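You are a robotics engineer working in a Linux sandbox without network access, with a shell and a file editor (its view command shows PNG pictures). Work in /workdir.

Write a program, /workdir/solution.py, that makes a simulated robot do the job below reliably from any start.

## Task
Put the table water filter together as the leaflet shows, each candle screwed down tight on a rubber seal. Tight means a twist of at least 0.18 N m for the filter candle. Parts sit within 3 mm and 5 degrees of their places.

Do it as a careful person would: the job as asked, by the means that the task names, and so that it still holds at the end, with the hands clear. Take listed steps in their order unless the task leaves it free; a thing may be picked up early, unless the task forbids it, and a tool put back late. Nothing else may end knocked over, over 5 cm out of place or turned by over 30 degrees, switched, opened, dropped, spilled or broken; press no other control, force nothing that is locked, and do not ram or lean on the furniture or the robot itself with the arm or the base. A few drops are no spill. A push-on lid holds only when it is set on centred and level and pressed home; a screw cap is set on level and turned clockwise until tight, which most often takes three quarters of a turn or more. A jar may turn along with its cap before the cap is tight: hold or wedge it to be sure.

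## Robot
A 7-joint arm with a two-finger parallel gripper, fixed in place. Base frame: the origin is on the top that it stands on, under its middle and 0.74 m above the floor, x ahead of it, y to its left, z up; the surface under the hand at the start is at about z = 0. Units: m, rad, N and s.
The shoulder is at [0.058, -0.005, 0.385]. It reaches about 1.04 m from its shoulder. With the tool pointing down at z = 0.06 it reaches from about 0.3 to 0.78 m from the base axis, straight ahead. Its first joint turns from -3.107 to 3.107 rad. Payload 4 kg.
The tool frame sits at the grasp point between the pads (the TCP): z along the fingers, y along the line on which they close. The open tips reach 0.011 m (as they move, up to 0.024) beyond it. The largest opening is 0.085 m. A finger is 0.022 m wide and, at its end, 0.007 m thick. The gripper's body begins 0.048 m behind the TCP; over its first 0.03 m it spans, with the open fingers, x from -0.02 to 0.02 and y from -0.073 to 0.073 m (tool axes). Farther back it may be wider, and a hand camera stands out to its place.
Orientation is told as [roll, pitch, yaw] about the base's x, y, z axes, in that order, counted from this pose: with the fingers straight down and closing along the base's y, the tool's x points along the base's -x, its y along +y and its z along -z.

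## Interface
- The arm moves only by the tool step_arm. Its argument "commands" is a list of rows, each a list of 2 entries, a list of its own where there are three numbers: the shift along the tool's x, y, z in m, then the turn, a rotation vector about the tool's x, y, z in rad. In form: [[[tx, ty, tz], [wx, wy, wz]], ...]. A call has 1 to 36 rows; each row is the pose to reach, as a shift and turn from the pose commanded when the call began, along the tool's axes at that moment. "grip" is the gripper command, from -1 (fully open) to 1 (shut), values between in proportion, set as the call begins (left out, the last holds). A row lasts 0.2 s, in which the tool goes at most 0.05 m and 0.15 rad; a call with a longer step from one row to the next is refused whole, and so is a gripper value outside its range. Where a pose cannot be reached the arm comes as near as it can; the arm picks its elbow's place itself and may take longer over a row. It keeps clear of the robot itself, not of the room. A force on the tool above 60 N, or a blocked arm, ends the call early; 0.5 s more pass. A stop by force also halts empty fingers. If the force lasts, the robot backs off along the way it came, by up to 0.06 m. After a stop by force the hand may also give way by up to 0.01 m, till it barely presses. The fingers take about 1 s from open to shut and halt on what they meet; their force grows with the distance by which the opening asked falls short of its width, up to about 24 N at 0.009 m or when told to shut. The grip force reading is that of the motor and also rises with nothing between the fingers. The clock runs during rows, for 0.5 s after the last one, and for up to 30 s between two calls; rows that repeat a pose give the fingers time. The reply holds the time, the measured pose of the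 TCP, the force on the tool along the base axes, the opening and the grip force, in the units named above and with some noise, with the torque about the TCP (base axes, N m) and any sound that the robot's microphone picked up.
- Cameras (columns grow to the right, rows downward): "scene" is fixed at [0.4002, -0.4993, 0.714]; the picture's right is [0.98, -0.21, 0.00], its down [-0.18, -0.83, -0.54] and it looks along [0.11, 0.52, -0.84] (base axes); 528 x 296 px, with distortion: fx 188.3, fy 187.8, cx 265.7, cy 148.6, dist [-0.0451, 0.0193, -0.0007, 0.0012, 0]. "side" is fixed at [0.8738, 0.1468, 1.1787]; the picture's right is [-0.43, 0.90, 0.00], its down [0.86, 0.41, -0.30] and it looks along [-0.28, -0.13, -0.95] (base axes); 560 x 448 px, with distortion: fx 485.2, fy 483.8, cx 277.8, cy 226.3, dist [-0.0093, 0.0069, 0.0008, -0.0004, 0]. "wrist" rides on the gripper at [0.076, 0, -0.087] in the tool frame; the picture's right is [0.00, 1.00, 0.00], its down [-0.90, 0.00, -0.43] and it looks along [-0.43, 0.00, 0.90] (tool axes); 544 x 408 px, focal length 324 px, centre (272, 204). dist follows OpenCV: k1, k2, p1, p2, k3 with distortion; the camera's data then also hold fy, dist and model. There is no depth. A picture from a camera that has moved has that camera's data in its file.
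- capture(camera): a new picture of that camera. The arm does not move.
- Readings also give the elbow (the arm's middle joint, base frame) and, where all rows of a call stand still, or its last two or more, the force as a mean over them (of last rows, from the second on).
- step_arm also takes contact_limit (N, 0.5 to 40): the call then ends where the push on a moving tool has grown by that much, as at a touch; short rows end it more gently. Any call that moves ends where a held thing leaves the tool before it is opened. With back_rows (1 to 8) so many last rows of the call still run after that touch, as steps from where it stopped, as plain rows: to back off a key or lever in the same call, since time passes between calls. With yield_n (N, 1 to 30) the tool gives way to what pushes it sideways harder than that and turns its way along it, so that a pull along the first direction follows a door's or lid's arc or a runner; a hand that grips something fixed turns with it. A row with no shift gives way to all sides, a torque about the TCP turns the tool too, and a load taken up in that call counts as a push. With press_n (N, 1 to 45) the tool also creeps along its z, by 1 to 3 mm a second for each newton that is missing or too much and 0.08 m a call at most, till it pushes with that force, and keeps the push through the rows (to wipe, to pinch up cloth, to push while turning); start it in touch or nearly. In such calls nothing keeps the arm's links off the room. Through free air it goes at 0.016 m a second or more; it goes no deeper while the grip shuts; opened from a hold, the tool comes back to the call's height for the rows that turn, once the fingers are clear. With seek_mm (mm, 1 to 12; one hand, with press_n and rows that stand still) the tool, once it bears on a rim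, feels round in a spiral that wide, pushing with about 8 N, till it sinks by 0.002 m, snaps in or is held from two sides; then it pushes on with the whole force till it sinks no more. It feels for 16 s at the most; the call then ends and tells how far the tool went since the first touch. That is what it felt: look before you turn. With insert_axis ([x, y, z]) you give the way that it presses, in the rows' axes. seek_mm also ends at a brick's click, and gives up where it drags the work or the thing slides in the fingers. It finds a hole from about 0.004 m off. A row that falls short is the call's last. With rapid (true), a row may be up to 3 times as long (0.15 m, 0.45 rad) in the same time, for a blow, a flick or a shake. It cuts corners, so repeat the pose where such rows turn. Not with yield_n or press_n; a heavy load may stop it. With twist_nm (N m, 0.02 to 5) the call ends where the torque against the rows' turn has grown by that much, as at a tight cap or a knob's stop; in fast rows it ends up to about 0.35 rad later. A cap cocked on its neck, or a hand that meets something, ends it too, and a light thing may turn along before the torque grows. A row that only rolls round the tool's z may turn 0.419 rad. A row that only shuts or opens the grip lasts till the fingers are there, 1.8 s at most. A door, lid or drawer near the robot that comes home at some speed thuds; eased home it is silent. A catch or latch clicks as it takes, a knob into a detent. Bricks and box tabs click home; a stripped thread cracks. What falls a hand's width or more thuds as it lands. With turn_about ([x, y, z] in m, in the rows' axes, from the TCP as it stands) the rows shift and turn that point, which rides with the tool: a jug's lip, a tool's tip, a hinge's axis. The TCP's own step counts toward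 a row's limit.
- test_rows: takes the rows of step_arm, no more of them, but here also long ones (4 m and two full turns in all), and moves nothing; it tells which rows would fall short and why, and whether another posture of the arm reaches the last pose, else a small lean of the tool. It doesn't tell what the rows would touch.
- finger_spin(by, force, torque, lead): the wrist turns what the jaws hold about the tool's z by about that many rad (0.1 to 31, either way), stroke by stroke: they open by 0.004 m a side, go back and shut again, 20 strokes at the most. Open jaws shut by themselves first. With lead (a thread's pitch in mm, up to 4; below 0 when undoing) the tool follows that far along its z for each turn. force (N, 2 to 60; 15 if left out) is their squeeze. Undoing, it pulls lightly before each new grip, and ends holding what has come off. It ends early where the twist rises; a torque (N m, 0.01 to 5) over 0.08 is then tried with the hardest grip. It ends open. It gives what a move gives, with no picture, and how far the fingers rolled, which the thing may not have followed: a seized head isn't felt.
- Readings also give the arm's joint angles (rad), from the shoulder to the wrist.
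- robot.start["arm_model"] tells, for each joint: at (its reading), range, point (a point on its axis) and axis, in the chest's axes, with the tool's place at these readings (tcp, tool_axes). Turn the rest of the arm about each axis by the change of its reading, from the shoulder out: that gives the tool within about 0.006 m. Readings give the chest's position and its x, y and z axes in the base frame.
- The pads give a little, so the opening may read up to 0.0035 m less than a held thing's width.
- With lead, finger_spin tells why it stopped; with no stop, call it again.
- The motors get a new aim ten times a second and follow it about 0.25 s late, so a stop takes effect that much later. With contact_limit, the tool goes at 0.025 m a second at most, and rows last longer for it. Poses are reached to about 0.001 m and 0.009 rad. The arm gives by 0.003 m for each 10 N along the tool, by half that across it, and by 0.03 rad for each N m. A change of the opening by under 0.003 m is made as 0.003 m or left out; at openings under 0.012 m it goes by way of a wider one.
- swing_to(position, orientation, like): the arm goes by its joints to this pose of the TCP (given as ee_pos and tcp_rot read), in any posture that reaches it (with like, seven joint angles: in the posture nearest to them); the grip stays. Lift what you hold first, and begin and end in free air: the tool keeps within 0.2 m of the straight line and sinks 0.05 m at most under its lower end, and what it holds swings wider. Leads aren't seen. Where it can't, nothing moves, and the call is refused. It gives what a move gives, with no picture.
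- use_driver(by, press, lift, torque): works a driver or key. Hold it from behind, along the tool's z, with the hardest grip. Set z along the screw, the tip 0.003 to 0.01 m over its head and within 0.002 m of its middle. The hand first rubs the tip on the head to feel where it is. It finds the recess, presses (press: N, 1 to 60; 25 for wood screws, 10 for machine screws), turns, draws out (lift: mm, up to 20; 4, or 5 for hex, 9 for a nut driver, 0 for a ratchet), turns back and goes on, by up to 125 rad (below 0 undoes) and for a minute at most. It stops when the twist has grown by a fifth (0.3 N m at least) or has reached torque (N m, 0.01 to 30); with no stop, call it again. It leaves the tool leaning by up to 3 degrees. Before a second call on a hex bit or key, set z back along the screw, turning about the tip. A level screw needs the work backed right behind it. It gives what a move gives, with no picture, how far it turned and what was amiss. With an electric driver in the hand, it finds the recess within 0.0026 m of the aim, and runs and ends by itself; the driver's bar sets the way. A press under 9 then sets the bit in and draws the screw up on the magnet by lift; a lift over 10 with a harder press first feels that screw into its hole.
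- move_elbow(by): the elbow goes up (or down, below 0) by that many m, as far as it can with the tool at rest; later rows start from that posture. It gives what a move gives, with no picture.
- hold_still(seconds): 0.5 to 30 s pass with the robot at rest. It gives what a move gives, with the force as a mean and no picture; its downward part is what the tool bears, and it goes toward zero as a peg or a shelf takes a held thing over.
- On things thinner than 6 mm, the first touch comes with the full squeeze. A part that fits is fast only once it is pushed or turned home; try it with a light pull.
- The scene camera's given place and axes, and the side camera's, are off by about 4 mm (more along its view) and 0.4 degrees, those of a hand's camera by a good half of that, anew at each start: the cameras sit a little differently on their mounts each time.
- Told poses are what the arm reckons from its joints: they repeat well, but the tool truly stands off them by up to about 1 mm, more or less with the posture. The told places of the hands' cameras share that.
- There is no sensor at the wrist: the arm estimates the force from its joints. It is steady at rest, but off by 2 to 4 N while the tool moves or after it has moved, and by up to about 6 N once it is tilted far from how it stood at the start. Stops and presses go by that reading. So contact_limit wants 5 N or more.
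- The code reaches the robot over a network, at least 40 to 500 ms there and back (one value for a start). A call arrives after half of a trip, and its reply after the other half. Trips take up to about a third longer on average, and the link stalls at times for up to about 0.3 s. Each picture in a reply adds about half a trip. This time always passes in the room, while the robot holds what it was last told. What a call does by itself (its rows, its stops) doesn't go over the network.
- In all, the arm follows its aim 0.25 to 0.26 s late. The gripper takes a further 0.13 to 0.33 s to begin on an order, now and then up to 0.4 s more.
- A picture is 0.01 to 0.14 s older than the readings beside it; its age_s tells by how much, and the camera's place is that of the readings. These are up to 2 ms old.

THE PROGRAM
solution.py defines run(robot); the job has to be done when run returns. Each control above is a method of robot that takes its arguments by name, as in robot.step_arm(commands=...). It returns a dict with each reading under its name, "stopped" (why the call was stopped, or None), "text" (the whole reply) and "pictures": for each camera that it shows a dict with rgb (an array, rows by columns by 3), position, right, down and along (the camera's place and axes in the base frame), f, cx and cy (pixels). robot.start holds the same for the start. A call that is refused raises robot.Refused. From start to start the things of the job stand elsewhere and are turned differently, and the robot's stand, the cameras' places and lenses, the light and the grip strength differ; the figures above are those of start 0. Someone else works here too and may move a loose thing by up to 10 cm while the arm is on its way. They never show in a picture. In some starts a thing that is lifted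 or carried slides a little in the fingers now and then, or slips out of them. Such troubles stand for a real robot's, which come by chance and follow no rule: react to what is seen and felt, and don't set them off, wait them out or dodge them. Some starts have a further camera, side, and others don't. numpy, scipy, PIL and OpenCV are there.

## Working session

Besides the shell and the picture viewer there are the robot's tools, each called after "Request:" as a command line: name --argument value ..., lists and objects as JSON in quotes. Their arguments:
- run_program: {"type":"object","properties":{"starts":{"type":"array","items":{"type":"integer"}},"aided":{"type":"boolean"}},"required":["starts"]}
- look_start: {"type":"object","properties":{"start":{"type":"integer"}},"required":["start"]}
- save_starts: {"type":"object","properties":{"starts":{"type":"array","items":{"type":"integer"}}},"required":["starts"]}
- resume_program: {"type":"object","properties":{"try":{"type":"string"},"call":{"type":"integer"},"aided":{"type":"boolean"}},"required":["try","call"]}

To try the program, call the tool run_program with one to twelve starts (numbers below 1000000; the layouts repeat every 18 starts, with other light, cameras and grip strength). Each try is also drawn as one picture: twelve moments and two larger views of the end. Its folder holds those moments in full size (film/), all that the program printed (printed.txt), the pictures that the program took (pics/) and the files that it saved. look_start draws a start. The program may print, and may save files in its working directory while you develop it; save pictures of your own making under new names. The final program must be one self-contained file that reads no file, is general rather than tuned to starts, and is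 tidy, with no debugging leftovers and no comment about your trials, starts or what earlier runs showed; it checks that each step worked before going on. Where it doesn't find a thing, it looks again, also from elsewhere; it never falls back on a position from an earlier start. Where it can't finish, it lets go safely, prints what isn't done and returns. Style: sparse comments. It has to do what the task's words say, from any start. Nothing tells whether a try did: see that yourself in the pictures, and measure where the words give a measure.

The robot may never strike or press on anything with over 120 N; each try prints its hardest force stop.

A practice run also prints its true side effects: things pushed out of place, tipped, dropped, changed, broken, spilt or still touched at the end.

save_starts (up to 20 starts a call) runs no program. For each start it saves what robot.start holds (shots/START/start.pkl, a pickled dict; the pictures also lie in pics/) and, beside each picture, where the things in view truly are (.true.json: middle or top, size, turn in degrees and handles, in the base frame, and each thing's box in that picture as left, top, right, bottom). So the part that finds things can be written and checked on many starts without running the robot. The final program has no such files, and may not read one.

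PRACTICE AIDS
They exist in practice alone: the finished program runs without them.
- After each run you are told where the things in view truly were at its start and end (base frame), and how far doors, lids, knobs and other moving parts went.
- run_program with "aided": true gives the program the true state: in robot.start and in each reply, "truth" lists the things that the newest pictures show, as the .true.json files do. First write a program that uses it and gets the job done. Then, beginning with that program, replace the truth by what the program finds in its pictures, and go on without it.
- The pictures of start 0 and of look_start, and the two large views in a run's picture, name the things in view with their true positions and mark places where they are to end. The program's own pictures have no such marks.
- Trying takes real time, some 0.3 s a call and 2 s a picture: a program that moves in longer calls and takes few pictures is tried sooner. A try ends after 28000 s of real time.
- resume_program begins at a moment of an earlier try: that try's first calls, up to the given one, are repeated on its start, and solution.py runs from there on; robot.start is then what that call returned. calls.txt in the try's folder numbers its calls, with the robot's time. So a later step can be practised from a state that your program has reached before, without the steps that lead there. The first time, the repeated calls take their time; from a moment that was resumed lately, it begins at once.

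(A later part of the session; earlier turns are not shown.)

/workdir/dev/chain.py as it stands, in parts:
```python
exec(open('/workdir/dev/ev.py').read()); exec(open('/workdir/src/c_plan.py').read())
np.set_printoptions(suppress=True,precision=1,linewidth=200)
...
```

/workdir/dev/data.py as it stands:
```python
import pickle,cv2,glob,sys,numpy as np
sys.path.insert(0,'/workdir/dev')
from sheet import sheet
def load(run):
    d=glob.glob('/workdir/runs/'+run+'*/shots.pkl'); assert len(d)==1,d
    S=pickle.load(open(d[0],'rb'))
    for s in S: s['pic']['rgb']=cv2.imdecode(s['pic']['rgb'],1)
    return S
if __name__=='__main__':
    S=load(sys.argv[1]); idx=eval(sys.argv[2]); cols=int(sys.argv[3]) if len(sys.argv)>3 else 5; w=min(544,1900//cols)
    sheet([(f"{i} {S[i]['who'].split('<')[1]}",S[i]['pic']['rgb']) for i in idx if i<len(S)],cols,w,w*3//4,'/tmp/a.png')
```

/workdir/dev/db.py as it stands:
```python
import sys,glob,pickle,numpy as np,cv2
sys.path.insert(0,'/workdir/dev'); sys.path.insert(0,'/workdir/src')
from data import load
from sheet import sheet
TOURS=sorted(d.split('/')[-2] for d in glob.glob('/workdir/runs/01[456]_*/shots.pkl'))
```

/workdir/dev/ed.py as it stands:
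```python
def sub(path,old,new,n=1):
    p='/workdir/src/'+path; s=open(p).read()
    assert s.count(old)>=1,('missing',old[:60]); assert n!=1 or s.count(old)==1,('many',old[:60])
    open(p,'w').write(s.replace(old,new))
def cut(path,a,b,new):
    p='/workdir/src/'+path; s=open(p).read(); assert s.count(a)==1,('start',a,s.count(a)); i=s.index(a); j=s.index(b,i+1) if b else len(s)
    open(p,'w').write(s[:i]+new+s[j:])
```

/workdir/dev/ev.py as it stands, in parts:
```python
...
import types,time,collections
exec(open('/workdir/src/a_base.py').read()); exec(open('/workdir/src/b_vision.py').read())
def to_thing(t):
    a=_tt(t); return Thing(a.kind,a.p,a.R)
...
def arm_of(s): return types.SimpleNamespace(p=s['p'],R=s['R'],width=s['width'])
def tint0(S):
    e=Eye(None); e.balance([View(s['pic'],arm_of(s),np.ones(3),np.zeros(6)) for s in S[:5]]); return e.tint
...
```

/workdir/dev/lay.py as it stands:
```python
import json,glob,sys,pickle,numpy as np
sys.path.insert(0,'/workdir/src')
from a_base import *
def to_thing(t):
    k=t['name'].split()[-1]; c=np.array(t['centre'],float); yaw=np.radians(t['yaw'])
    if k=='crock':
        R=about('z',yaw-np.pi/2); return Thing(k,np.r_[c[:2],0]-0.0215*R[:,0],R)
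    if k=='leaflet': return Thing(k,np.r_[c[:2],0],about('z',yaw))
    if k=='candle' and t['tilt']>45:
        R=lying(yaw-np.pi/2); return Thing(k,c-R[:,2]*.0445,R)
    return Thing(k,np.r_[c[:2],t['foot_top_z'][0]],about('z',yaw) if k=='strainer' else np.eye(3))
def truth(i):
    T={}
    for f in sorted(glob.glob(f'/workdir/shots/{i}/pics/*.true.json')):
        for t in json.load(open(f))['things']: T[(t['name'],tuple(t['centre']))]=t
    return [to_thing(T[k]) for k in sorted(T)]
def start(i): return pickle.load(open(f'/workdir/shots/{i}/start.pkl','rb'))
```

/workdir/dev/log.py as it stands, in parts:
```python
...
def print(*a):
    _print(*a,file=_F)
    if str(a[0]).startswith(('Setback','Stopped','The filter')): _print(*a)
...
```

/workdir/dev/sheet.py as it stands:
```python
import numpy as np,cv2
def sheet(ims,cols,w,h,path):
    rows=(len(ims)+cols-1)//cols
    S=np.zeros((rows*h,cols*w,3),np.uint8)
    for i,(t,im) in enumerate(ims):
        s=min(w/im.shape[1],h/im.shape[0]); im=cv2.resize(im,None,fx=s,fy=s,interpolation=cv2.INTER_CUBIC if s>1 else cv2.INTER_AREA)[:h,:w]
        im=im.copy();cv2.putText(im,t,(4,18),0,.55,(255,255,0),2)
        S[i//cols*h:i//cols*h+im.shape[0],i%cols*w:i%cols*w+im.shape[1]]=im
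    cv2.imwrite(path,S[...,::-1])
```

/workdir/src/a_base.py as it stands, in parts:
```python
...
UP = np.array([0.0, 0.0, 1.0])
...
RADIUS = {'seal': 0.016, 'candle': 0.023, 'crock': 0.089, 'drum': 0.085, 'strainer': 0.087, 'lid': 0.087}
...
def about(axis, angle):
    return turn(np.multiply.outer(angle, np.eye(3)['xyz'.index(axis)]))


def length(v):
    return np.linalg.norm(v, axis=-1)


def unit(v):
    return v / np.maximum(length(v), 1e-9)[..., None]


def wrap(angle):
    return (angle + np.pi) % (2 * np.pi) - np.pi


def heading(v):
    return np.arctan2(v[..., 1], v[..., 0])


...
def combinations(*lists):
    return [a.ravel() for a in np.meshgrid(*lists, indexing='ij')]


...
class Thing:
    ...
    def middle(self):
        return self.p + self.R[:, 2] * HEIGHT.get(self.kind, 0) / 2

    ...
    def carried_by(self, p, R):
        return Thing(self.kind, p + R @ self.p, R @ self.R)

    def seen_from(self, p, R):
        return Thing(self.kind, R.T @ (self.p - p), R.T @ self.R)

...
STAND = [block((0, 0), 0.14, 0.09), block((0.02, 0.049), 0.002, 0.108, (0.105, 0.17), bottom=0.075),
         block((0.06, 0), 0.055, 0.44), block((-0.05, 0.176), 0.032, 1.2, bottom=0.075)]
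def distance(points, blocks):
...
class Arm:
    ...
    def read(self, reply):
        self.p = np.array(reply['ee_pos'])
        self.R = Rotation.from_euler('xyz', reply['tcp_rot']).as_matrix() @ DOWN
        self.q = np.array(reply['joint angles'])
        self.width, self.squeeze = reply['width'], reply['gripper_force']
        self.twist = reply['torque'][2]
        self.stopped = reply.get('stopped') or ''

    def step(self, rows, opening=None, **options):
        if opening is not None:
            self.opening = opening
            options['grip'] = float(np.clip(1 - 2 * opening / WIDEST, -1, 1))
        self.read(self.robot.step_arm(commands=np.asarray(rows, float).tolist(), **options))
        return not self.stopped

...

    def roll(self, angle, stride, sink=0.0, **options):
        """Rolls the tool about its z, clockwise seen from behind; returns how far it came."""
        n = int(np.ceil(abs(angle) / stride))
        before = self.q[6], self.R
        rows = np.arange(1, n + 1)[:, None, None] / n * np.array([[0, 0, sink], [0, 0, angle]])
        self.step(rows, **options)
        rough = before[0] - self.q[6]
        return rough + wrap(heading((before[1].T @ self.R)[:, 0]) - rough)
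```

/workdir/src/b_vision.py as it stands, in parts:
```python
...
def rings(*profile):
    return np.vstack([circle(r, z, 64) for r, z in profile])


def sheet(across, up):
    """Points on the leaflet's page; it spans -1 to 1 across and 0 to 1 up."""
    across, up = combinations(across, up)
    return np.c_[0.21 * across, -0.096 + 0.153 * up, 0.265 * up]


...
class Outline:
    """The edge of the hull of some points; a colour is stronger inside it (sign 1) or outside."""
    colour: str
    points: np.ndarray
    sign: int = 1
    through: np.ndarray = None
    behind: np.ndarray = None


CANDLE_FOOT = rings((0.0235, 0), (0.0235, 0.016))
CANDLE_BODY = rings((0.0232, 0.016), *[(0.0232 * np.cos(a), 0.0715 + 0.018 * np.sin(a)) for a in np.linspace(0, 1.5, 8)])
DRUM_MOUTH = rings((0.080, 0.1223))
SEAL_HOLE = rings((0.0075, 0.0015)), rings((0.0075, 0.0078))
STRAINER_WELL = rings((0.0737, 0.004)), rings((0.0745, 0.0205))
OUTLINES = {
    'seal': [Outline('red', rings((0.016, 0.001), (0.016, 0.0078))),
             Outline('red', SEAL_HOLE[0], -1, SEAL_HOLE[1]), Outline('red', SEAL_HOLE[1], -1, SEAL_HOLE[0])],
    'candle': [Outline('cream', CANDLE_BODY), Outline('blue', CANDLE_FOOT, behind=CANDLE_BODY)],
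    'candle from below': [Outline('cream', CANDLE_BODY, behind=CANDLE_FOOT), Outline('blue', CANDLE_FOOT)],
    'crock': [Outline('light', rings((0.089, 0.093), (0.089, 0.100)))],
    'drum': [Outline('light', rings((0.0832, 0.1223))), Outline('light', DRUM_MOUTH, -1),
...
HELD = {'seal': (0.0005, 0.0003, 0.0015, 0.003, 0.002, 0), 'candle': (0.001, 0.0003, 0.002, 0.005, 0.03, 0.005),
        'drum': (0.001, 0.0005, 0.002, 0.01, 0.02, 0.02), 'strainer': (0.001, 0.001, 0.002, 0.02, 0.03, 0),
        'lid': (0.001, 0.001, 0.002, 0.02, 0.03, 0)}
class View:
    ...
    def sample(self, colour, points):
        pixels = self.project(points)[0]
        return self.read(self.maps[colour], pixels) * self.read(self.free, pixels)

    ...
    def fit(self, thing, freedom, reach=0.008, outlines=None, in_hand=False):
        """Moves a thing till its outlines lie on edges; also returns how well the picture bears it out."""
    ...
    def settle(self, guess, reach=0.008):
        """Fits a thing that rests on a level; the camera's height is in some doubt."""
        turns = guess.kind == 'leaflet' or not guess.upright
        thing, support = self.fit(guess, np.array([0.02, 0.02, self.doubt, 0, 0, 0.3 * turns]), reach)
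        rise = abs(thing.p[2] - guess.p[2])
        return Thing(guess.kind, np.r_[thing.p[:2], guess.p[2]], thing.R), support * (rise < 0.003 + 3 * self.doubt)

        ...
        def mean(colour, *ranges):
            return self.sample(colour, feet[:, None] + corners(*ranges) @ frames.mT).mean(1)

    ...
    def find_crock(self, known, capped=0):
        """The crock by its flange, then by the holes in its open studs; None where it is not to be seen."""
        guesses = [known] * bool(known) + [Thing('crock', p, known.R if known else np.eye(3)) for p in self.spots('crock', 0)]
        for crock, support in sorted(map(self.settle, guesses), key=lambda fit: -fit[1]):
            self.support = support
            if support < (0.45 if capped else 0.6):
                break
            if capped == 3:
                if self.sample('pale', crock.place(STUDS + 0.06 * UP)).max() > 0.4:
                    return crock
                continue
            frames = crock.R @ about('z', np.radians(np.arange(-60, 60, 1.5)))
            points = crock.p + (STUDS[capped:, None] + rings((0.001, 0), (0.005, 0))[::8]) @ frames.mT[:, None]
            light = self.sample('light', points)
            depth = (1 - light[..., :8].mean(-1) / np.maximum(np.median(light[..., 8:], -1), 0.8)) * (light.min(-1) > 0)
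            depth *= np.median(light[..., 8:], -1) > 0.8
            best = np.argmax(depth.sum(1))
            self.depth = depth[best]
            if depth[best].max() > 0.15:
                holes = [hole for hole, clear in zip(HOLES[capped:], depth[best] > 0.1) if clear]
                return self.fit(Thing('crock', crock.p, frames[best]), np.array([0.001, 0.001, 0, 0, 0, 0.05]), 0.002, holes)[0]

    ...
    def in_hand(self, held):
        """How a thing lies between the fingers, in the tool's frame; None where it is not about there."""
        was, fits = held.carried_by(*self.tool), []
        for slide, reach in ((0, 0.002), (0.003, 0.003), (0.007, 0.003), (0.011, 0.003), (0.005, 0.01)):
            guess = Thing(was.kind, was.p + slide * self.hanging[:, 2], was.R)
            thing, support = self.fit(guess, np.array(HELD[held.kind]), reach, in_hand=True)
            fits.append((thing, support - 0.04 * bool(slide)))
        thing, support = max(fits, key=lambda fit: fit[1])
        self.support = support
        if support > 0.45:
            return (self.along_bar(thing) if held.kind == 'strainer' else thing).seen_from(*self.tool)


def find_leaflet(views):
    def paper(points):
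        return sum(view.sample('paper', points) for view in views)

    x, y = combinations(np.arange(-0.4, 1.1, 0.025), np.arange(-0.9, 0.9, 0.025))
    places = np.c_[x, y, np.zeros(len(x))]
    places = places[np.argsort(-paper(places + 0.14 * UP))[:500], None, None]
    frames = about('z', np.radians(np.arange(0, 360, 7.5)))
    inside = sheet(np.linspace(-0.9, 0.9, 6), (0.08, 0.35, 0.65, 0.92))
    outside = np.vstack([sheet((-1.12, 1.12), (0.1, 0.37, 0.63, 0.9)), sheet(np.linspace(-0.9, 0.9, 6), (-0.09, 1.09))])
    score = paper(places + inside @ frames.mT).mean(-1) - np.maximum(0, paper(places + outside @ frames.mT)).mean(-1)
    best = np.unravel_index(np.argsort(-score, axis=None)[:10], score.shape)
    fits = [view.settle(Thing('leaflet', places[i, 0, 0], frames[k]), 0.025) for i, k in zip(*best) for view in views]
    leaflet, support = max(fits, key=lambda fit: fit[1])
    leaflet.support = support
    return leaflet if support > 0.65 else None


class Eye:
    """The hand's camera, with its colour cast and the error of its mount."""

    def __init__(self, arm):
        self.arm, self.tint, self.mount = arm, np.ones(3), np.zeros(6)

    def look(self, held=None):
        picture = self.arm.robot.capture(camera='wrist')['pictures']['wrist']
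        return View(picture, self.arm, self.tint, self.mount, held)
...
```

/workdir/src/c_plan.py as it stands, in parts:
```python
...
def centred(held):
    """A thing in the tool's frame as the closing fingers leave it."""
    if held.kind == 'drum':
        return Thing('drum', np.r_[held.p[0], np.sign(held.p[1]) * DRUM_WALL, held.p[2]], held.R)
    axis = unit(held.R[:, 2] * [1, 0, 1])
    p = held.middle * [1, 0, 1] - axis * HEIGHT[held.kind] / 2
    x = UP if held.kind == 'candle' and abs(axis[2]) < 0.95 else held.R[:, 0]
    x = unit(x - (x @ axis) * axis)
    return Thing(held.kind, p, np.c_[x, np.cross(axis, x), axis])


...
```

View /tmp/a.png

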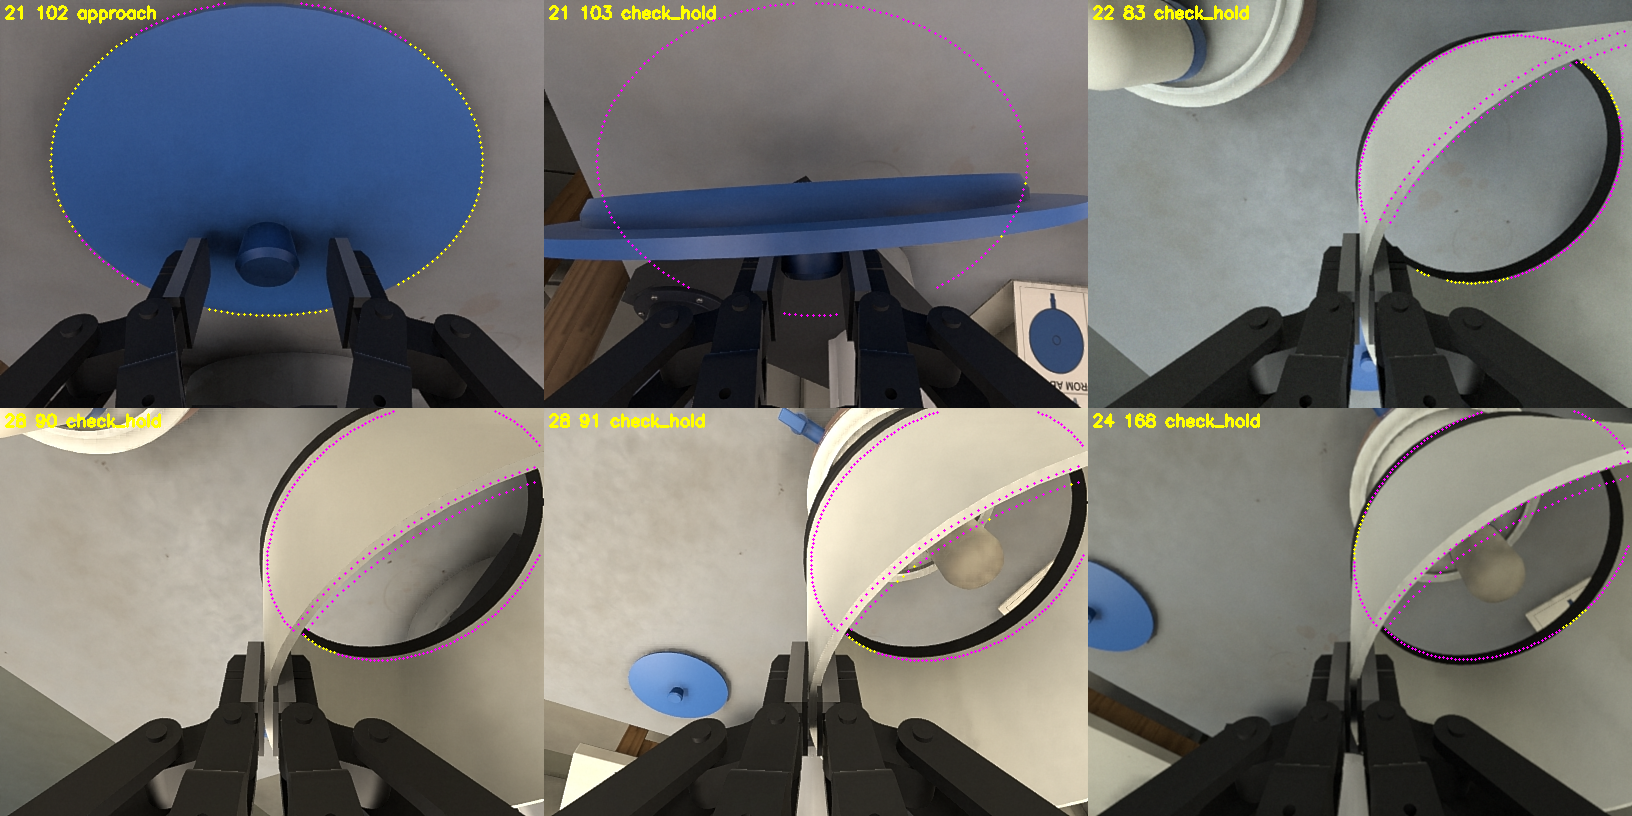

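```bash
cd /workdir && cat > /tmp/u.py <<'E'
exec(open('/workdir/dev/ev.py').read())
import glob,json
for n in range(18):
    T={}
    for f in glob.glob(f'/workdir/shots/{n}/pics/*.true.json'):
        J=json.load(open(f)); J=J if isinstance(J,list) else J.get('things',J)
        for t in J:
            try: a=to_thing(t)
            except Exception as e: continue
            T[(a.kind,round(a.middle[0],2),round(a.middle[1],2))]=a
    out=[]
    for a in T.values():
        if a.kind in RADIUS:
            g=distance(np.r_[a.middle[:2],0.09],[STAND[1]])-(RADIUS[a.kind] if a.upright else .05)
            if g<0.05: out.append((a.kind,np.round(a.middle[:2],3).tolist(),round(float(g),3)))
    print(n,len(T),out)
E
python3 /tmp/u.py
```

```text
0 10 [('drum', [0.259, 0.059], 0.047)]
1 10 []
2 10 [('drum', [0.221, 0.161], 0.009)]
3 9 [('lid', [0.15, 0.246], -0.052)]
4 9 []
5 11 [('lid', [0.237, 0.236], 0.024)]
6 11 []
7 10 [('lid', [0.173, 0.32], 0.023)]
8 10 []
9 10 [('seal', [0.104, 0.233], -0.004), ('drum', [0.239, 0.159], 0.027), ('lid', [-0.022, 0.319], 0.011)]
10 11 [('drum', [0.245, -0.111], 0.033), ('lid', [0.204, 0.214], -0.01)]
11 11 []
12 10 [('lid', [0.151, 0.27], -0.032)]
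13 11 [('drum', [0.232, 0.198], 0.02)]
14 9 [('drum', [0.26, -0.127], 0.048)]
15 10 []
16 10 [('drum', [0.245, 0.096], 0.033)]
17 10 [('drum', [0.242, 0.232], 0.031), ('lid', [-0.034, 0.337], 0.029)]
```

```bash
cd /workdir && python3 dev/data.py 018_start23 "range(9)" 3; python3 dev/leaf.py 2>&1 | tail -32; grep -h leaflet shots/5/pics/000_s*.true.json | head -3; python3 - <<'E'
import json,glob
for f in glob.glob('/workdir/shots/5/pics/*.true.json'):
    J=json.load(open(f)); J=J if isinstance(J,list) else J.get('things',J)
    for t in J:
        if 'leaf' in t['name']: print(t)
E
```

```text
014_start19 score 0.83 0.83 sup 0.73 [0.36 0.24] 1 err (np.float64(0.002), 0) base in leaflet frame [-0.37 -0.23]
014_start27 score 0.63 0.44 sup 0.94 [ 0.23 -0.34] 133 err (np.float64(0.005), 0) base in leaflet frame [ 0.41 -0.06]
014_start29 score 0.79 0.79 sup 0.97 [ 0.77 -0.18] -139 err (np.float64(0.006), 0) base in leaflet frame [ 0.46 -0.64]
015_start18 score 0.52 0.52 sup 0.93 [ 0.36 -0.47] 135 err (np.float64(0.003), 0) base in leaflet frame [ 0.59 -0.08]
015_start20 score 0.72 0.54 sup 0.91 [ 0.29 -0.37] 138 err (np.float64(0.003), 0) base in leaflet frame [ 0.46 -0.07]
015_start21 score 0.68 0.49 sup 0.93 [ 0.29 -0.37] 135 err (np.float64(0.002), 0) base in leaflet frame [ 0.46 -0.05]
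015_start22 score 0.53 0.53 sup 0.92 [ 0.42 -0.44] 139 err (np.float64(0.003), 0) base in leaflet frame [ 0.6  -0.05]
015_start23 score 0.31 0.23 sup 0.49 [ 0.48 -0.49] -41 err (np.float64(0.054), -180) base in leaflet frame [-0.68  0.06]
015_start24 score 0.53 0.53 sup 0.86 [ 0.45 -0.46] 138 err (np.float64(0.006), 0) base in leaflet frame [ 0.64 -0.04]
015_start25 score 0.6 0.6 sup 0.97 [ 0.38 -0.43] 128 err (np.float64(0.004), 0) base in leaflet frame [0.58 0.03]
015_start26 score 0.43 0.43 sup 0.84 [ 0.43 -0.49] 137 err (np.float64(0.003), 1) base in leaflet frame [ 0.65 -0.06]
016_start28 score 0.17 0.17 sup 0.84 [ 0.3  -0.56] 132 err (np.float64(0.001), -1) base in leaflet frame [ 0.62 -0.15]
016_start30 score 0.51 0.51 sup 0.9 [ 0.48 -0.41] 136 err (np.float64(0.002), 0) base in leaflet frame [0.63 0.04]
016_start31 score 0.57 0.51 sup 0.92 [ 0.31 -0.41] 131 err (np.float64(0.004), 0) base in leaflet frame [ 0.51 -0.04]
016_start32 score 0.3 0.26 sup 0.71 [ 0.4  -0.54] 130 err (np.float64(0.001), 0) base in leaflet frame [ 0.67 -0.04]
016_start33 score 0.62 0.49 sup 0.93 [ 0.32 -0.4 ] 135 err (np.float64(0.001), 0) base in leaflet frame [ 0.51 -0.06]
016_start34 score 0.74 0.66 sup 0.91 [ 0.71 -0.14] 177 err (np.float64(0.003), -1) base in leaflet frame [ 0.71 -0.11]
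016_start35 score 0.88 0.63 sup 0.84 [ 0.62 -0.08] 179 err (np.float64(0.002), 0) base in leaflet frame [ 0.62 -0.07]
017_start18 score 0.53 0.53 sup 0.93 [ 0.36 -0.47] 135 err (np.float64(0.003), 0) base in leaflet frame [ 0.59 -0.08]
017_start20 score 0.72 0.54 sup 0.91 [ 0.29 -0.37] 138 err (np.float64(0.003), 0) base in leaflet frame [ 0.46 -0.08]
017_start22 score 0.51 0.51 sup 0.92 [ 0.42 -0.44] 139 err (np.float64(0.003), 0) base in leaflet frame [ 0.6  -0.05]
017_start26 score 0.43 0.43 sup 0.84 [ 0.43 -0.49] 137 err (np.float64(0.003), 1) base in leaflet frame [ 0.65 -0.06]
018_start19 score 0.85 0.85 sup 0.74 [0.36 0.24] 1 err (np.float64(0.002), 0) base in leaflet frame [-0.37 -0.23]
018_start21 score 0.66 0.64 sup 0.82 [ 0.29 -0.37] 135 err (np.float64(0.004), 0) base in leaflet frame [ 0.47 -0.05]
018_start22 score 0.52 0.52 sup 0.92 [ 0.42 -0.44] 139 err (np.float64(0.003), 0) base in leaflet frame [ 0.6  -0.05]
018_start23 score 0.32 0.25 sup 0.44 [ 0.48 -0.49] -41 err [] base in leaflet frame [-0.68  0.06]
018_start24 score 0.53 0.53 sup 0.85 [ 0.45 -0.46] 138 err (np.float64(0.006), 0) base in leaflet frame [ 0.64 -0.04]
018_start25 score 0.58 0.58 sup 0.96 [ 0.38 -0.43] 128 err (np.float64(0.004), 0) base in leaflet frame [0.58 0.03]
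018_start27 score 0.63 0.44 sup 0.95 [ 0.23 -0.34] 133 err (np.float64(0.005), 0) base in leaflet frame [ 0.41 -0.06]
018_start28 score 0.19 0.19 sup 0.84 [ 0.31 -0.56] 133 err (np.float64(0.001), 0) base in leaflet frame [ 0.62 -0.15]
{"time_s": 0.0, "things": [{"name": "rubber seal", "centre": [0.377, 0.129, 0.004], "size": [0.032, 0.032, 0.008], "yaw": 161.0, "tilt": 0, "foot_top_z": [0.0, 0.008], "box": [314, 191, 322, 199]}, {"name": "rubber seal", "centre": [0.465, 0.151, 0.004], "size": [0.032, 0.032, 0.008], "yaw": -166.0, "tilt": 0, "foot_top_z": [0.0, 0.008], "box": [291, 186, 300, 193]}, {"name": "rubber seal", "centre": [0.567, 0.242, 0.004], "size": [0.032, 0.032, 0.008], "yaw": -144.0, "tilt": 0, "foot_top_z": [0.0, 0.008], "box": [258, 192, 267, 200]}, {"name": "filter drum", "centre": [0.311, -0.037, 0.061], "size": [0.17, 0.17, 0.122], "yaw": 149.0, "tilt": 0, "foot_top_z": [0.0, 0.122], "box": [325, 139, 377, 189]}, {"name": "silt strainer", "centre": [0.667, -0.426, 0.011], "size": [0.174, 0.174, 0.021], "yaw": 127.0, "tilt": 0, "foot_top_z": [0.0, 0.021], "box": [290, 86, 319, 106]}, {"name": "filter lid", "centre": [0.237, 0.236, 0.017], "size": [0.174, 0.174, 0.034], "yaw": 154.0, "tilt": 0, "foot_top_z": [0.0, 0.034], "box": [319, 213, 371, 267]}, {"name": "filter candle", "centre": [0.711, -0.241, 0.023], "size": [0.048, 0.046, 0.089], "yaw": -41.0, "tilt": 90, "foot_top_z": [0.0, 0.047], "box": [275, 105, 292, 115]}, {"name": "filter candle", "centre": [0.811, -0.32, 0.023], "size": [0.048, 0.046, 0.089], "yaw": 110.0, "tilt": 90, "foot_top_z": [0.0, 0.047], "box": [267, 92, 283, 101]}, {"name": "filter candle", "centre": [0.77, -0.138, 0.023], "size": [0.048, 0.046, 0.089], "yaw": -114.0, "tilt": 90, "foot_top_z": [0.0, 0.047], "box": [257, 109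, 272, 125]}, {"name": "filter leaflet", "centre": [0.454, -0.535, 0.133], "size": [0.42, 0.193, 0.265], "yaw": 139.0, "tilt": 0, "foot_top_z": [0.0, 0.265], "box": [313, 37, 402, 127]}, {"name": "filter crock", "centre": [0.553, -0.112, 0.06], "size": [0.178, 0.221, 0.12], "yaw": 135.0, "tilt": 0, "foot_top_z": [0.0, 0.12], "box": [280, 111, 329, 151]}]}
{"time_s": 0.0, "things": [{"name": "rubber seal", "centre": [0.377, 0.129, 0.004], "size": [0.032, 0.032, 0.008], "yaw": 161.0, "tilt": 0, "foot_top_z": [0.0, 0.008], "box": [313, 271, 323, 282]}, {"name": "rubber seal", "centre": [0.465, 0.151, 0.004], "size": [0.032, 0.032, 0.008], "yaw": -166.0, "tilt": 0, "foot_top_z": [0.0, 0.008], "box": [286, 280, 297, 291]}, {"name": "rubber seal", "centre": [0.567, 0.242, 0.004], "size": [0.032, 0.032, 0.008], "yaw": -144.0, "tilt": 0, "foot_top_z": [0.0, 0.008], "box": [256, 311, 265, 322]}, {"name": "filter drum", "centre": [0.311, -0.037, 0.061], "size": [0.17, 0.17, 0.122], "yaw": 149.0, "tilt": 0, "foot_top_z": [0.0, 0.122], "box": [307, 190, 366, 251]}, {"name": "silt strainer", "centre": [0.667, -0.426, 0.011], "size": [0.174, 0.174, 0.021], "yaw": 127.0, "tilt": 0, "foot_top_z": [0.0, 0.021], "box": [197, 102, 247, 147]}, {"name": "filter lid", "centre": [0.237, 0.236, 0.017], "size": [0.174, 0.174, 0.034], "yaw": 154.0, "tilt": 0, "foot_top_z": [0.0, 0.034], "box": [338, 280, 393, 337]}, {"name": "filter candle", "centre": [0.711, -0.241, 0.023], "size": [0.048, 0.046, 0.089], "yaw": -41.0, "tilt": 90, "foot_top_z": [0.0, 0.047], "box": [197, 161, 222, 188]}, {"name": "filter candle", "centre": [0.811, -0.32, 0.023], "size": [0.048, 0.046, 0.089], "yaw": 110.0, "tilt": 90, "foot_top_z": [0.0, 0.047], "box": [168, 142, 196, 163]}, {"name": "filter candle", "centre": [0.77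, -0.138, 0.023], "size": [0.048, 0.046, 0.089], "yaw": -114.0, "tilt": 90, "foot_top_z": [0.0, 0.047], "box": [178, 192, 206, 212]}, {"name": "filter leaflet", "centre": [0.454, -0.535, 0.133], "size": [0.42, 0.193, 0.265], "yaw": 139.0, "tilt": 0, "foot_top_z": [0.0, 0.265], "box": [220, -1, 343, 147]}, {"name": "filter crock", "centre": [0.553, -0.112, 0.06], "size": [0.178, 0.221, 0.12], "yaw": 135.0, "tilt": 0, "foot_top_z": [0.0, 0.12], "box": [234, 168, 291, 230]}]}
{'name': 'filter leaflet', 'centre': [0.454, -0.535, 0.133], 'size': [0.42, 0.193, 0.265], 'yaw': 139.0, 'tilt': 0, 'foot_top_z': [0.0, 0.265], 'box': [0, 36, 273, 371]}
{'name': 'filter leaflet', 'centre': [0.454, -0.535, 0.133], 'size': [0.42, 0.193, 0.265], 'yaw': 139.0, 'tilt': 0, 'foot_top_z': [0.0, 0.265], 'box': [220, -1, 343, 147]}
{'name': 'filter leaflet', 'centre': [0.454, -0.535, 0.133], 'size': [0.42, 0.193, 0.265], 'yaw': 139.0, 'tilt': 0, 'foot_top_z': [0.0, 0.265], 'box': [313, 37, 402, 127]}
```

View /tmp/a.png

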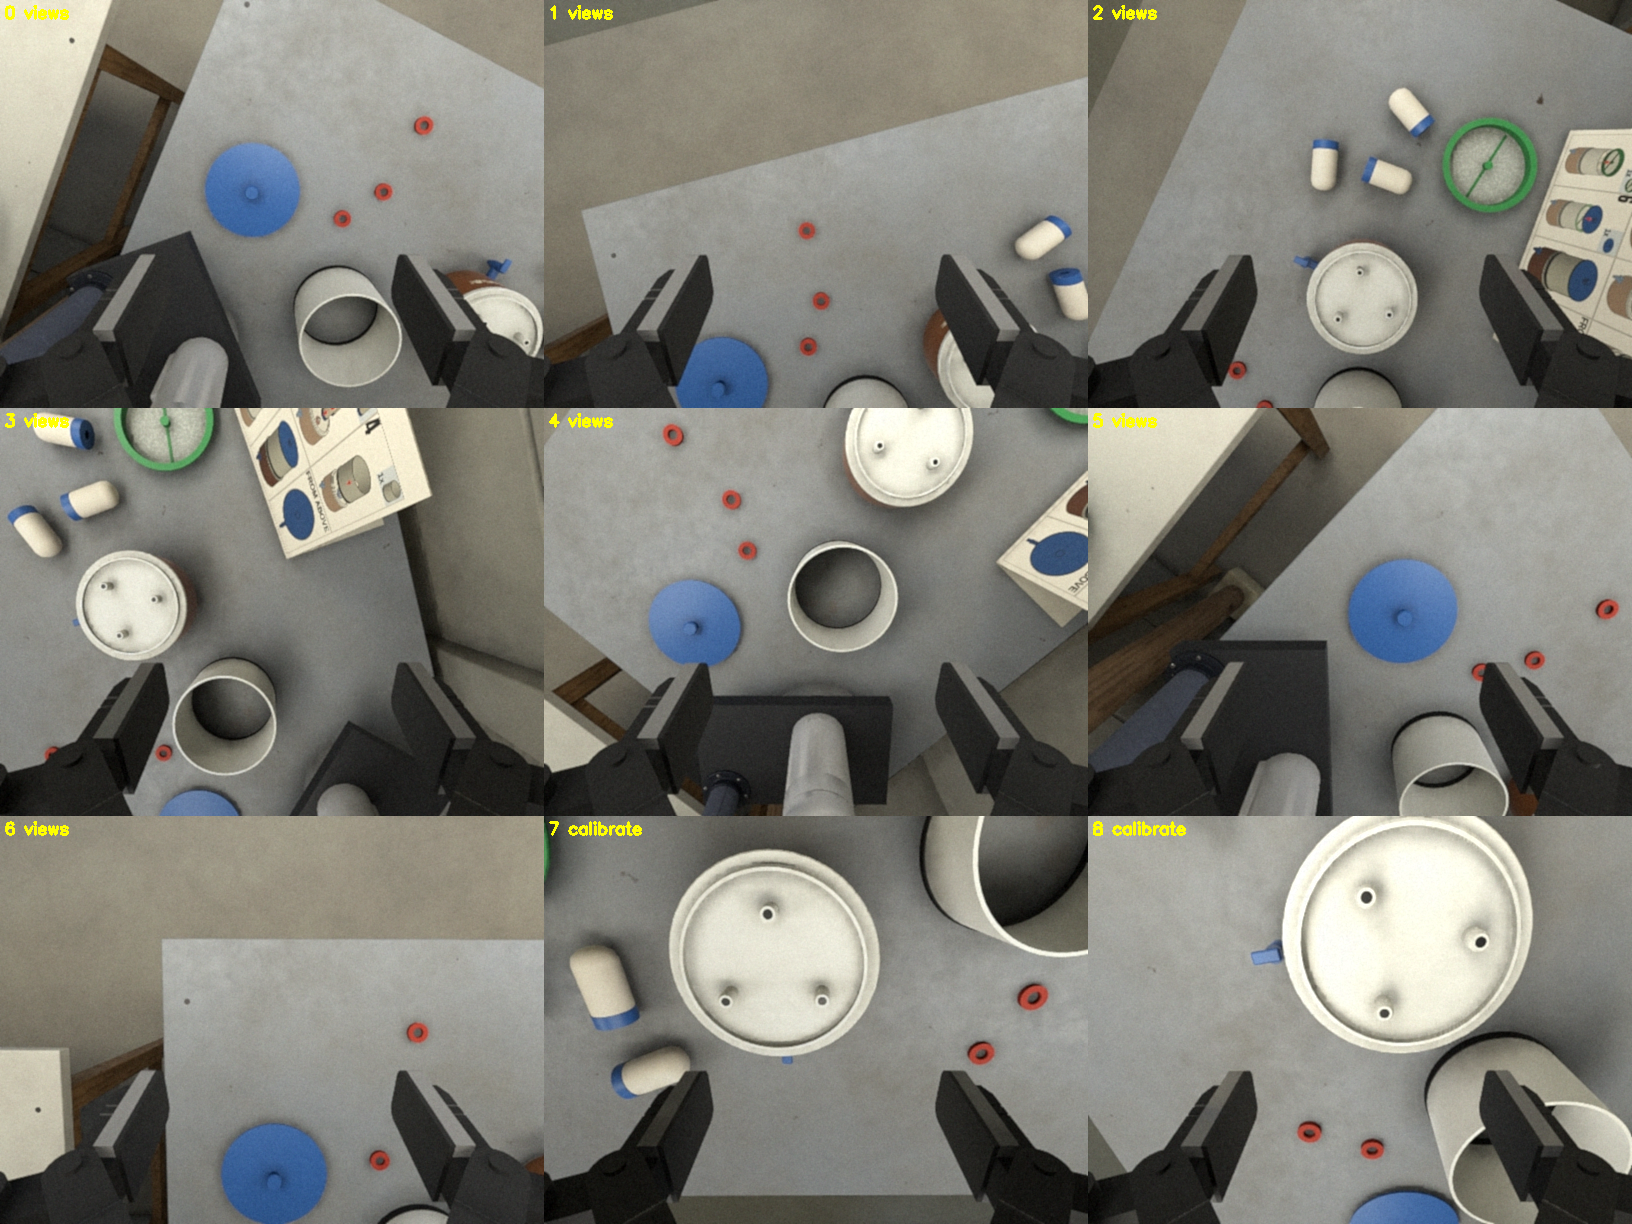

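```bash
cd /workdir && cp -r src /tmp/src_018 && cat > /tmp/e1.py <<'E'
import sys; sys.path.insert(0,'/workdir/dev')
from ed import *
# ---- base
cut('a_base.py','    def roll(self, angle',None,'''    def roll(self, angle, stride, sink=0.0, axis=UP, **options):
        """Rolls the tool about its z or an axis near it, clockwise seen from behind; returns how far it came."""
        n = int(np.ceil(abs(angle) / stride))
        before = self.q[6], self.R
        self.step(np.arange(1, n + 1)[:, None, None] / n * np.outer([sink, angle], axis), **options)
        rough = before[0] - self.q[6]
        return rough + wrap(heading((before[1].T @ self.R)[:, 0]) - rough)

    def twist_after(self, angle):
        self.step([[[0, 0, 0], [0, 0, angle]]] * 2)
        return self.twist
''')
# ---- vision
cut('b_vision.py','def find_leaflet(views):','class Eye:','''def find_leaflet(views, crock):
    """The likeliest pose of the printed page, which faces the crock, and how well the pictures bear it out."""
    def paper(points):
        return sum(view.sample('paper', points) for view in views)

    x, y = combinations(np.arange(-0.4, 1.1, 0.025), np.arange(-0.9, 0.9, 0.025))
    places = np.c_[x, y, np.zeros(len(x))]
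    places = places[np.argsort(-paper(places + 0.14 * UP))[:500]]
    frames = about('z', np.radians(np.arange(0, 360, 7.5)))
    inside = sheet(np.linspace(-0.9, 0.9, 6), (0.08, 0.35, 0.65, 0.92))
    outside = np.vstack([sheet((-1.12, 1.12), (0.1, 0.37, 0.63, 0.9)), sheet(np.linspace(-0.9, 0.9, 6), (-0.09, 1.09))])
    on, around = (paper(places[:, None, None] + points @ frames.mT) for points in (inside, outside))
    score = on.mean(-1) - np.maximum(0, around).mean(-1)
    back = frames[:, :, 1].T
    score[((crock.p - places) @ back > -0.1) | (-places @ back > 0.15)] = -np.inf
    fits = []
    for i, k in zip(*np.unravel_index(np.argsort(-score, axis=None)[:10], score.shape)):
        for view in views:
            leaflet, support = view.settle(Thing('leaflet', places[i], frames[k]), 0.025)
            fits.append((leaflet, support * min(1, score[i, k] / 0.25)))
    return max(fits, key=lambda fit: fit[1])


''')
E
python3 /tmp/e1.py && cat > dev/leaf.py <<'E'
exec(open('/workdir/dev/ev.py').read())
import glob
np.set_printoptions(suppress=True,precision=2,linewidth=200)
for d in [d for a in sys.argv[1].split(',') for d in sorted(glob.glob('/workdir/runs/'+a+'*/shots.pkl'))]:
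    run=d.split('/')[-2]; S=load(run); tint=tint0(S); n=next(i for i,s in enumerate(S) if 'calibrate' in s['who'])
    V=[View(s['pic'],arm_of(s),tint,np.zeros(6)) for s in S[:n]]
    T={t['name'].split()[-1]:to_thing(t) for s in S[::-1] for t in s['truth'] or []}
    c=None
    for v in V[:5]: c=v.find_crock(c) or c
    out=''
    for VV in [V[:5]]+[V]*(n>5):
        l,sup=find_leaflet(VV,c); t=T.get('leaflet')
        out+=f" | {len(VV)} sup {sup:.2f} {l.p[:2]} err {t and (round(float(length(l.p-t.p)),3),round(np.degrees(wrap(heading(l.R[:,0])-heading(t.R[:,0])))))}"
    print(run,'crock err',round(length(c.p-T['crock'].p),3),'y',round(c.seen_from(l.p,l.R).p[1],2),out)
E
python3 dev/leaf.py 014,015,016,018
```

```text
014_start19 crock err 0.001 y -0.34  | 5 sup 0.73 [0.36 0.24] err (0.002, 0) | 11 sup 0.83 [0.36 0.24] err (0.001, 0)
014_start27 crock err 0.0 y -0.36  | 5 sup 0.94 [ 0.23 -0.34] err (0.005, 0) | 11 sup 0.94 [ 0.23 -0.34] err (0.005, 0)
014_start29 crock err 0.003 y -0.35  | 5 sup 0.97 [ 0.77 -0.18] err (0.006, 0) | 11 sup 0.97 [ 0.77 -0.18] err (0.006, 0)
015_start18 crock err 0.002 y -0.37  | 5 sup 0.93 [ 0.36 -0.47] err (0.003, 0) | 11 sup 0.93 [ 0.36 -0.47] err (0.003, 0)
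015_start20 crock err 0.001 y -0.35  | 5 sup 0.91 [ 0.29 -0.37] err (0.003, 0) | 11 sup 0.91 [ 0.29 -0.37] err (0.003, 0)
015_start21 crock err 0.001 y -0.34  | 5 sup 0.93 [ 0.29 -0.37] err (0.002, 0) | 11 sup 0.93 [ 0.29 -0.37] err (0.002, 0)
015_start22 crock err 0.002 y -0.36  | 5 sup 0.92 [ 0.42 -0.44] err (0.003, 0) | 11 sup 0.92 [ 0.42 -0.44] err (0.003, 0)
015_start23 crock err 0.003 y -0.36  | 5 sup 0.47 [ 0.45 -0.54] err (0.004, 1) | 11 sup 0.74 [ 0.45 -0.54] err (0.003, 0)
015_start24 crock err 0.005 y -0.36  | 5 sup 0.86 [ 0.45 -0.46] err (0.006, 0) | 11 sup 0.86 [ 0.45 -0.46] err (0.006, 0)
015_start25 crock err 0.004 y -0.3  | 5 sup 0.97 [ 0.38 -0.43] err (0.004, 0) | 11 sup 0.97 [ 0.38 -0.43] err (0.004, 0)
015_start26 crock err 0.004 y -0.34  | 5 sup 0.84 [ 0.43 -0.49] err (0.003, 1) | 11 sup 0.85 [ 0.43 -0.49] err (0.002, 1)
016_start28 crock err 0.002 y -0.36  | 5 sup 0.58 [ 0.3  -0.56] err (0.001, -1) | 11 sup 0.84 [ 0.3  -0.56] err (0.001, -1)
016_start30 crock err 0.0 y -0.3  | 5 sup 0.90 [ 0.48 -0.41] err (0.002, 0) | 11 sup 0.90 [ 0.48 -0.41] err (0.002, 0)
016_start31 crock err 0.002 y -0.34  | 5 sup 0.92 [ 0.31 -0.41] err (0.004, 0) | 11 sup 0.92 [ 0.31 -0.41] err (0.004, 0)
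016_start32 crock err 0.003 y -0.33  | 5 sup 0.71 [ 0.4  -0.54] err (0.001, 0) | 11 sup 0.76 [ 0.4  -0.54] err (0.007, 0)
016_start33 crock err 0.004 y -0.35  | 5 sup 0.93 [ 0.32 -0.4 ] err (0.001, 0) | 11 sup 0.93 [ 0.32 -0.4 ] err (0.001, 0)
016_start34 crock err 0.001 y -0.32  | 5 sup 0.91 [ 0.71 -0.14] err (0.003, -1) | 11 sup 0.91 [ 0.71 -0.14] err (0.003, -1)
016_start35 crock err 0.001 y -0.37  | 5 sup 0.84 [ 0.62 -0.08] err (0.002, 0) | 9 sup 0.84 [ 0.62 -0.08] err (0.002, 0)
018_start19 crock err 0.001 y -0.34  | 5 sup 0.74 [0.36 0.24] err (0.002, 0)
018_start21 crock err 0.001 y -0.34  | 5 sup 0.82 [ 0.29 -0.37] err (0.004, 0)
018_start22 crock err 0.002 y -0.36  | 5 sup 0.92 [ 0.42 -0.44] err (0.003, 0)
018_start23 crock err 0.003 y -0.36  | 5 sup 0.47 [ 0.45 -0.54] err None | 7 sup 0.47 [ 0.45 -0.54] err None
018_start24 crock err 0.005 y -0.36  | 5 sup 0.85 [ 0.45 -0.46] err (0.006, 0)
018_start25 crock err 0.004 y -0.3  | 5 sup 0.96 [ 0.38 -0.43] err (0.004, 0)
018_start27 crock err 0.0 y -0.36  | 5 sup 0.95 [ 0.23 -0.34] err (0.005, 0)
018_start28 crock err 0.002 y -0.36  | 5 sup 0.64 [ 0.31 -0.56] err (0.001, 0)
```

```bash
cd /workdir && cat > /tmp/e2.py <<'E'
import sys; sys.path.insert(0,'/workdir/dev')
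from ed import *
sub('b_vision.py',"""DRUM_MOUTH = rings((0.080, 0.1223))
SEAL_HOLE = rings((0.0075, 0.0015)), rings((0.0075, 0.0078))
""","""DRUM_MOUTH = rings((0.080, 0.1223))
""")
sub('b_vision.py',"""    'seal': [Outline('red', rings((0.016, 0.001), (0.016, 0.0078))),
             Outline('red', SEAL_HOLE[0], -1, SEAL_HOLE[1]), Outline('red', SEAL_HOLE[1], -1, SEAL_HOLE[0])],
""","""    'seal': seal_outlines(0),
    'squeezed seal': seal_outlines(SQ),
""")
sub('b_vision.py',"""    behind: np.ndarray = None


""","""    behind: np.ndarray = None


def seal_outlines(bulge):
    def oval(radius, z):
        return rings((radius, z)) * [1 + bulge / radius, 1 - bulge / radius, 1]

    low, high = oval(0.0075, 0.0015), oval(0.0075, 0.0078)
    return [Outline('red', np.vstack([oval(0.016, 0.001), oval(0.016, 0.0078)])),
            Outline('red', low, -1, high), Outline('red', high, -1, low)]


import os; SQ=float(os.environ.get('SQ',0.0008))
""")
cut('b_vision.py',"        was, fits = held.carried_by","        self.support = support\n        if support > 0.45","""        was, fits = held.carried_by(*self.tool), []
        outlines = OUTLINES['squeezed seal'] if held.kind == 'seal' else None
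        for aside in (0, -0.005, 0.005) if held.kind == 'drum' else [0]:
            for slide, reach in ((0, 0.002), (0.003, 0.003), (0.007, 0.003), (0.011, 0.003), (0.005, 0.01)):
                guess = Thing(was.kind, was.p + self.hanging @ [aside, 0, slide], was.R)
                thing, support = self.fit(guess, np.array(HELD[held.kind]), reach, outlines, in_hand=True)
                fits.append((thing, support - 0.04 * bool(slide)))
        thing, support = max(fits, key=lambda fit: fit[1])
""")
sub('b_vision.py',"if support > 0.45:\n            return (self.along_bar","if support > 0.35:\n            return (self.along_bar")
sub('b_vision.py',"'drum': (0.001, 0.0005, 0.002, 0.01, 0.02, 0.02)","'drum': (0.003, 0.0005, 0.002, 0.01, 0.02, 0)")
sub('c_plan.py',"""    x = UP if held.kind == 'candle' and abs(axis[2]) < 0.95 else held.R[:, 0]
    x = unit(x - (x @ axis) * axis)
""","""    x = held.R[:, 0] if held.kind == 'strainer' else np.array([axis[2], 0, -axis[0]])
    x = unit(x - (x @ axis) * axis)
""")
E
grep -n "R\[:, 0\]\|R\[2, 0\]" src/*.py
```

```text
src/a_base.py:115:        foot, yaw = self.p[2], heading(self.R[:, 0])
src/c_plan.py:74:    x = UP if held.kind == 'candle' and abs(axis[2]) < 0.95 else held.R[:, 0]
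```

```bash
cd /workdir && python3 - <<'E'
s=open('/tmp/e2.py').read()
i=s.index("sub('c_plan.py'")
s=s[:i]+'''sub('c_plan.py',"""    x = UP if held.kind == 'candle' and abs(axis[2]) < 0.95 else held.R[:, 0]
""","""    x = UP if held.kind == 'candle' and abs(axis[2]) < 0.95 else held.R[:, 0] if held.kind == 'strainer' else np.eye(3)[0]
""")
'''
open('/tmp/e2.py','w').write(s)
E
python3 /tmp/e2.py && nproc && (for q in 0.0005 0.001 0.0015; do (SQ=$q python3 dev/chain.py 017,018 > /tmp/ch_$q.txt 2>&1 &) ; done; sleep 100; while pgrep -f chain.py >/dev/null; do sleep 3; done; for q in 0.0005 0.001 0.0015; do echo $q; grep "^seal" /tmp/ch_$q.txt; done; grep "drum\|seal" /tmp/ch_0.001.txt)
```

```text
2
0.0005
seal 124 mean [-0.16  0.02  0.43 -0.06  0.97] sd [0.66 0.48 0.68 0.68 0.04] min support 0.81
0.001
seal 124 mean [-0.88  0.04  1.39 -0.03  0.93] sd [0.78 0.48 0.92 0.68 0.06] min support 0.75
0.0015
seal 124 mean [-1.21  0.05  1.99 -0.02  0.82] sd [0.99 0.48 1.41 0.68 0.08] min support 0.55
18 14 seal land err [-1.5  0.1  3.1] tilt err 0.1 0 0.95
18 88 drum in hand truly False fit False 0.05
18 94 drum set_down err [ 1.1 -0.3 -2. ] tilt err -0.1 1 0.85
20 13 seal land err [-1.  -0.2  2. ] tilt err 0.3 0 0.97
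20 14 seal land err [-0.6  0.4  2.5] tilt err -0.8 1 0.93
20 21 seal land err [-1.3 -0.3  2.5] tilt err 0.1 0 0.93
20 22 seal land err [-1.3  0.2  2.5] tilt err 0.2 0 0.92
20 30 seal land err [-1.1  0.6  2.6] tilt err 0.2 0 0.86
20 31 seal land err [-1.   0.2  2.9] tilt err -0.7 1 0.83
20 32 seal land err [-0.6  1.1  2.3] tilt err -0.7 1 0.83
22 12 seal pick err [-1.6  0.3  1.7] tilt err 0.3 0 0.97
22 13 seal land err [-1.3  0.4  2. ] tilt err 0.1 0 0.97
22 14 seal land err [-1.3 -0.3  2.4] tilt err 0.3 0 0.93
26 13 seal land err [-2.4 -0.8  2.6] tilt err 0.2 0 0.9
26 14 seal land err [-1.8 -0.7  3. ] tilt err 0.3 0 0.92
26 20 seal pick err [-1.4 -0.4  1.9] tilt err 0.0 0 0.93
26 22 seal land err [-1.5 -0.9  1.9] tilt err 0.3 0 0.95
26 28 seal in hand truly False fit False 0.0
26 29 seal in hand truly False fit False 0.0
26 30 seal in hand truly False fit False 0.0
26 42 seal land err [-0.6 -0.6  0.1] tilt err -2.5 3 0.76
26 43 seal land err [-2.  -0.7  0.6] tilt err -2.7 3 0.92
26 44 seal land err [-1.7 -0.4  1. ] tilt err -2.5 3 0.95
19 13 seal land err [-2.  -0.6  1.7] tilt err 0.1 0 0.92
19 14 seal land err [-2.  -0.8  2.3] tilt err 0.5 0 0.9
19 22 seal land err [-1.5  0.   2.5] tilt err 0.1 0 0.91
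19 28 drum pick err [ 0.3 -0.9 -2.1] tilt err -0.4 1 0.9
19 34 seal pick err [-1.2 -0.2  3.9] tilt err 0.0 0 0.92
19 35 seal set_down err [-1.3  0.3  4.6] tilt err 0.2 0 0.92
19 41 seal land err [-1.4 -0.5  2.1] tilt err 0.4 0 0.92
19 42 seal land err [-2.4  0.2  2.9] tilt err 0.1 0 0.95
21 17 seal set_down err [-1.2  0.3  2.3] tilt err -0.8 1 0.87
21 36 seal land err [-1.2  0.8  1.8] tilt err 0.3 0 0.97
22 13 seal land err [-1.2  0.5  1.9] tilt err 0.3 0 0.98
22 14 seal land err [-2.4 -0.2  2. ] tilt err 0.1 0 0.93
22 22 seal land err [-1.5  0.5  2. ] tilt err 0.2 0 0.95
22 29 seal land err [-1.7  0.1  1.6] tilt err 0.1 0 0.89
22 30 seal land err [-2.   0.6  1.5] tilt err 0.5 0 0.84
22 31 seal land err [-2.5  0.1  2.1] tilt err -0.9 1 0.88
22 32 seal land err [-2.8  0.2  2.3] tilt err -0.3 1 0.85
24 14 seal land err [-1.9 -0.6  1.5] tilt err 0.4 0 0.9
24 15 seal land err [-0.9 -0.4  0.4] tilt err -2.8 3 0.84
24 16 seal land err [-1.3 -0.8  0.3] tilt err -2.8 3 0.87
24 28 seal land err [-1.8 -0.3  2.6] tilt err 0.1 0 0.88
24 37 seal land err [-0.8 -0.7  2.1] tilt err 0.3 0 0.9
24 38 seal land err [-1.1 -0.8  2.2] tilt err 0.1 0 0.92
24 47 seal land err [-1.5 -0.3  1.9] tilt err -0.7 1 0.88
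24 168 drum land err [ 0.3 -0.2 -5.8] tilt err -0.2 3 0.83
25 27 seal land err [-0.8 -0.7  2.4] tilt err 0.2 0 0.97
27 13 seal land err [-1.5  0.   1.7] tilt err 0.1 0 1.0
27 14 seal land err [-1.8 -0.2  2.1] tilt err 0.1 0 0.95
27 29 seal land err [ 0.6 -0.1 -0.6] tilt err -2.5 3 0.78
27 245 drum pick err [ 0.6  0.4 -2.3] tilt err -0.2 1 0.7
28 12 seal pick err [-1.2  0.9  1.9] tilt err 0.0 0 0.95
28 13 seal land err [-2.1  0.5  1.5] tilt err 0.2 0 0.84
28 14 seal land err [-1.6  0.   1.9] tilt err 0.3 0 0.92
28 22 seal land err [-1.2  0.4  2.4] tilt err 0.0 0 0.92
28 90 drum pick err [ 0.   0.2 -3.5] tilt err 0.5 1 0.41
28 91 drum land err [ 0.2  0.5 -3.6] tilt err 0.5 1 0.83
seal 124 mean [-0.88  0.04  1.39 -0.03  0.93] sd [0.78 0.48 0.92 0.68 0.06] min support 0.75
drum 31 mean [ 0.3  -0.03 -1.51  0.08  0.75] sd [0.4  0.44 1.09 0.3  0.15] min support 0.39
```

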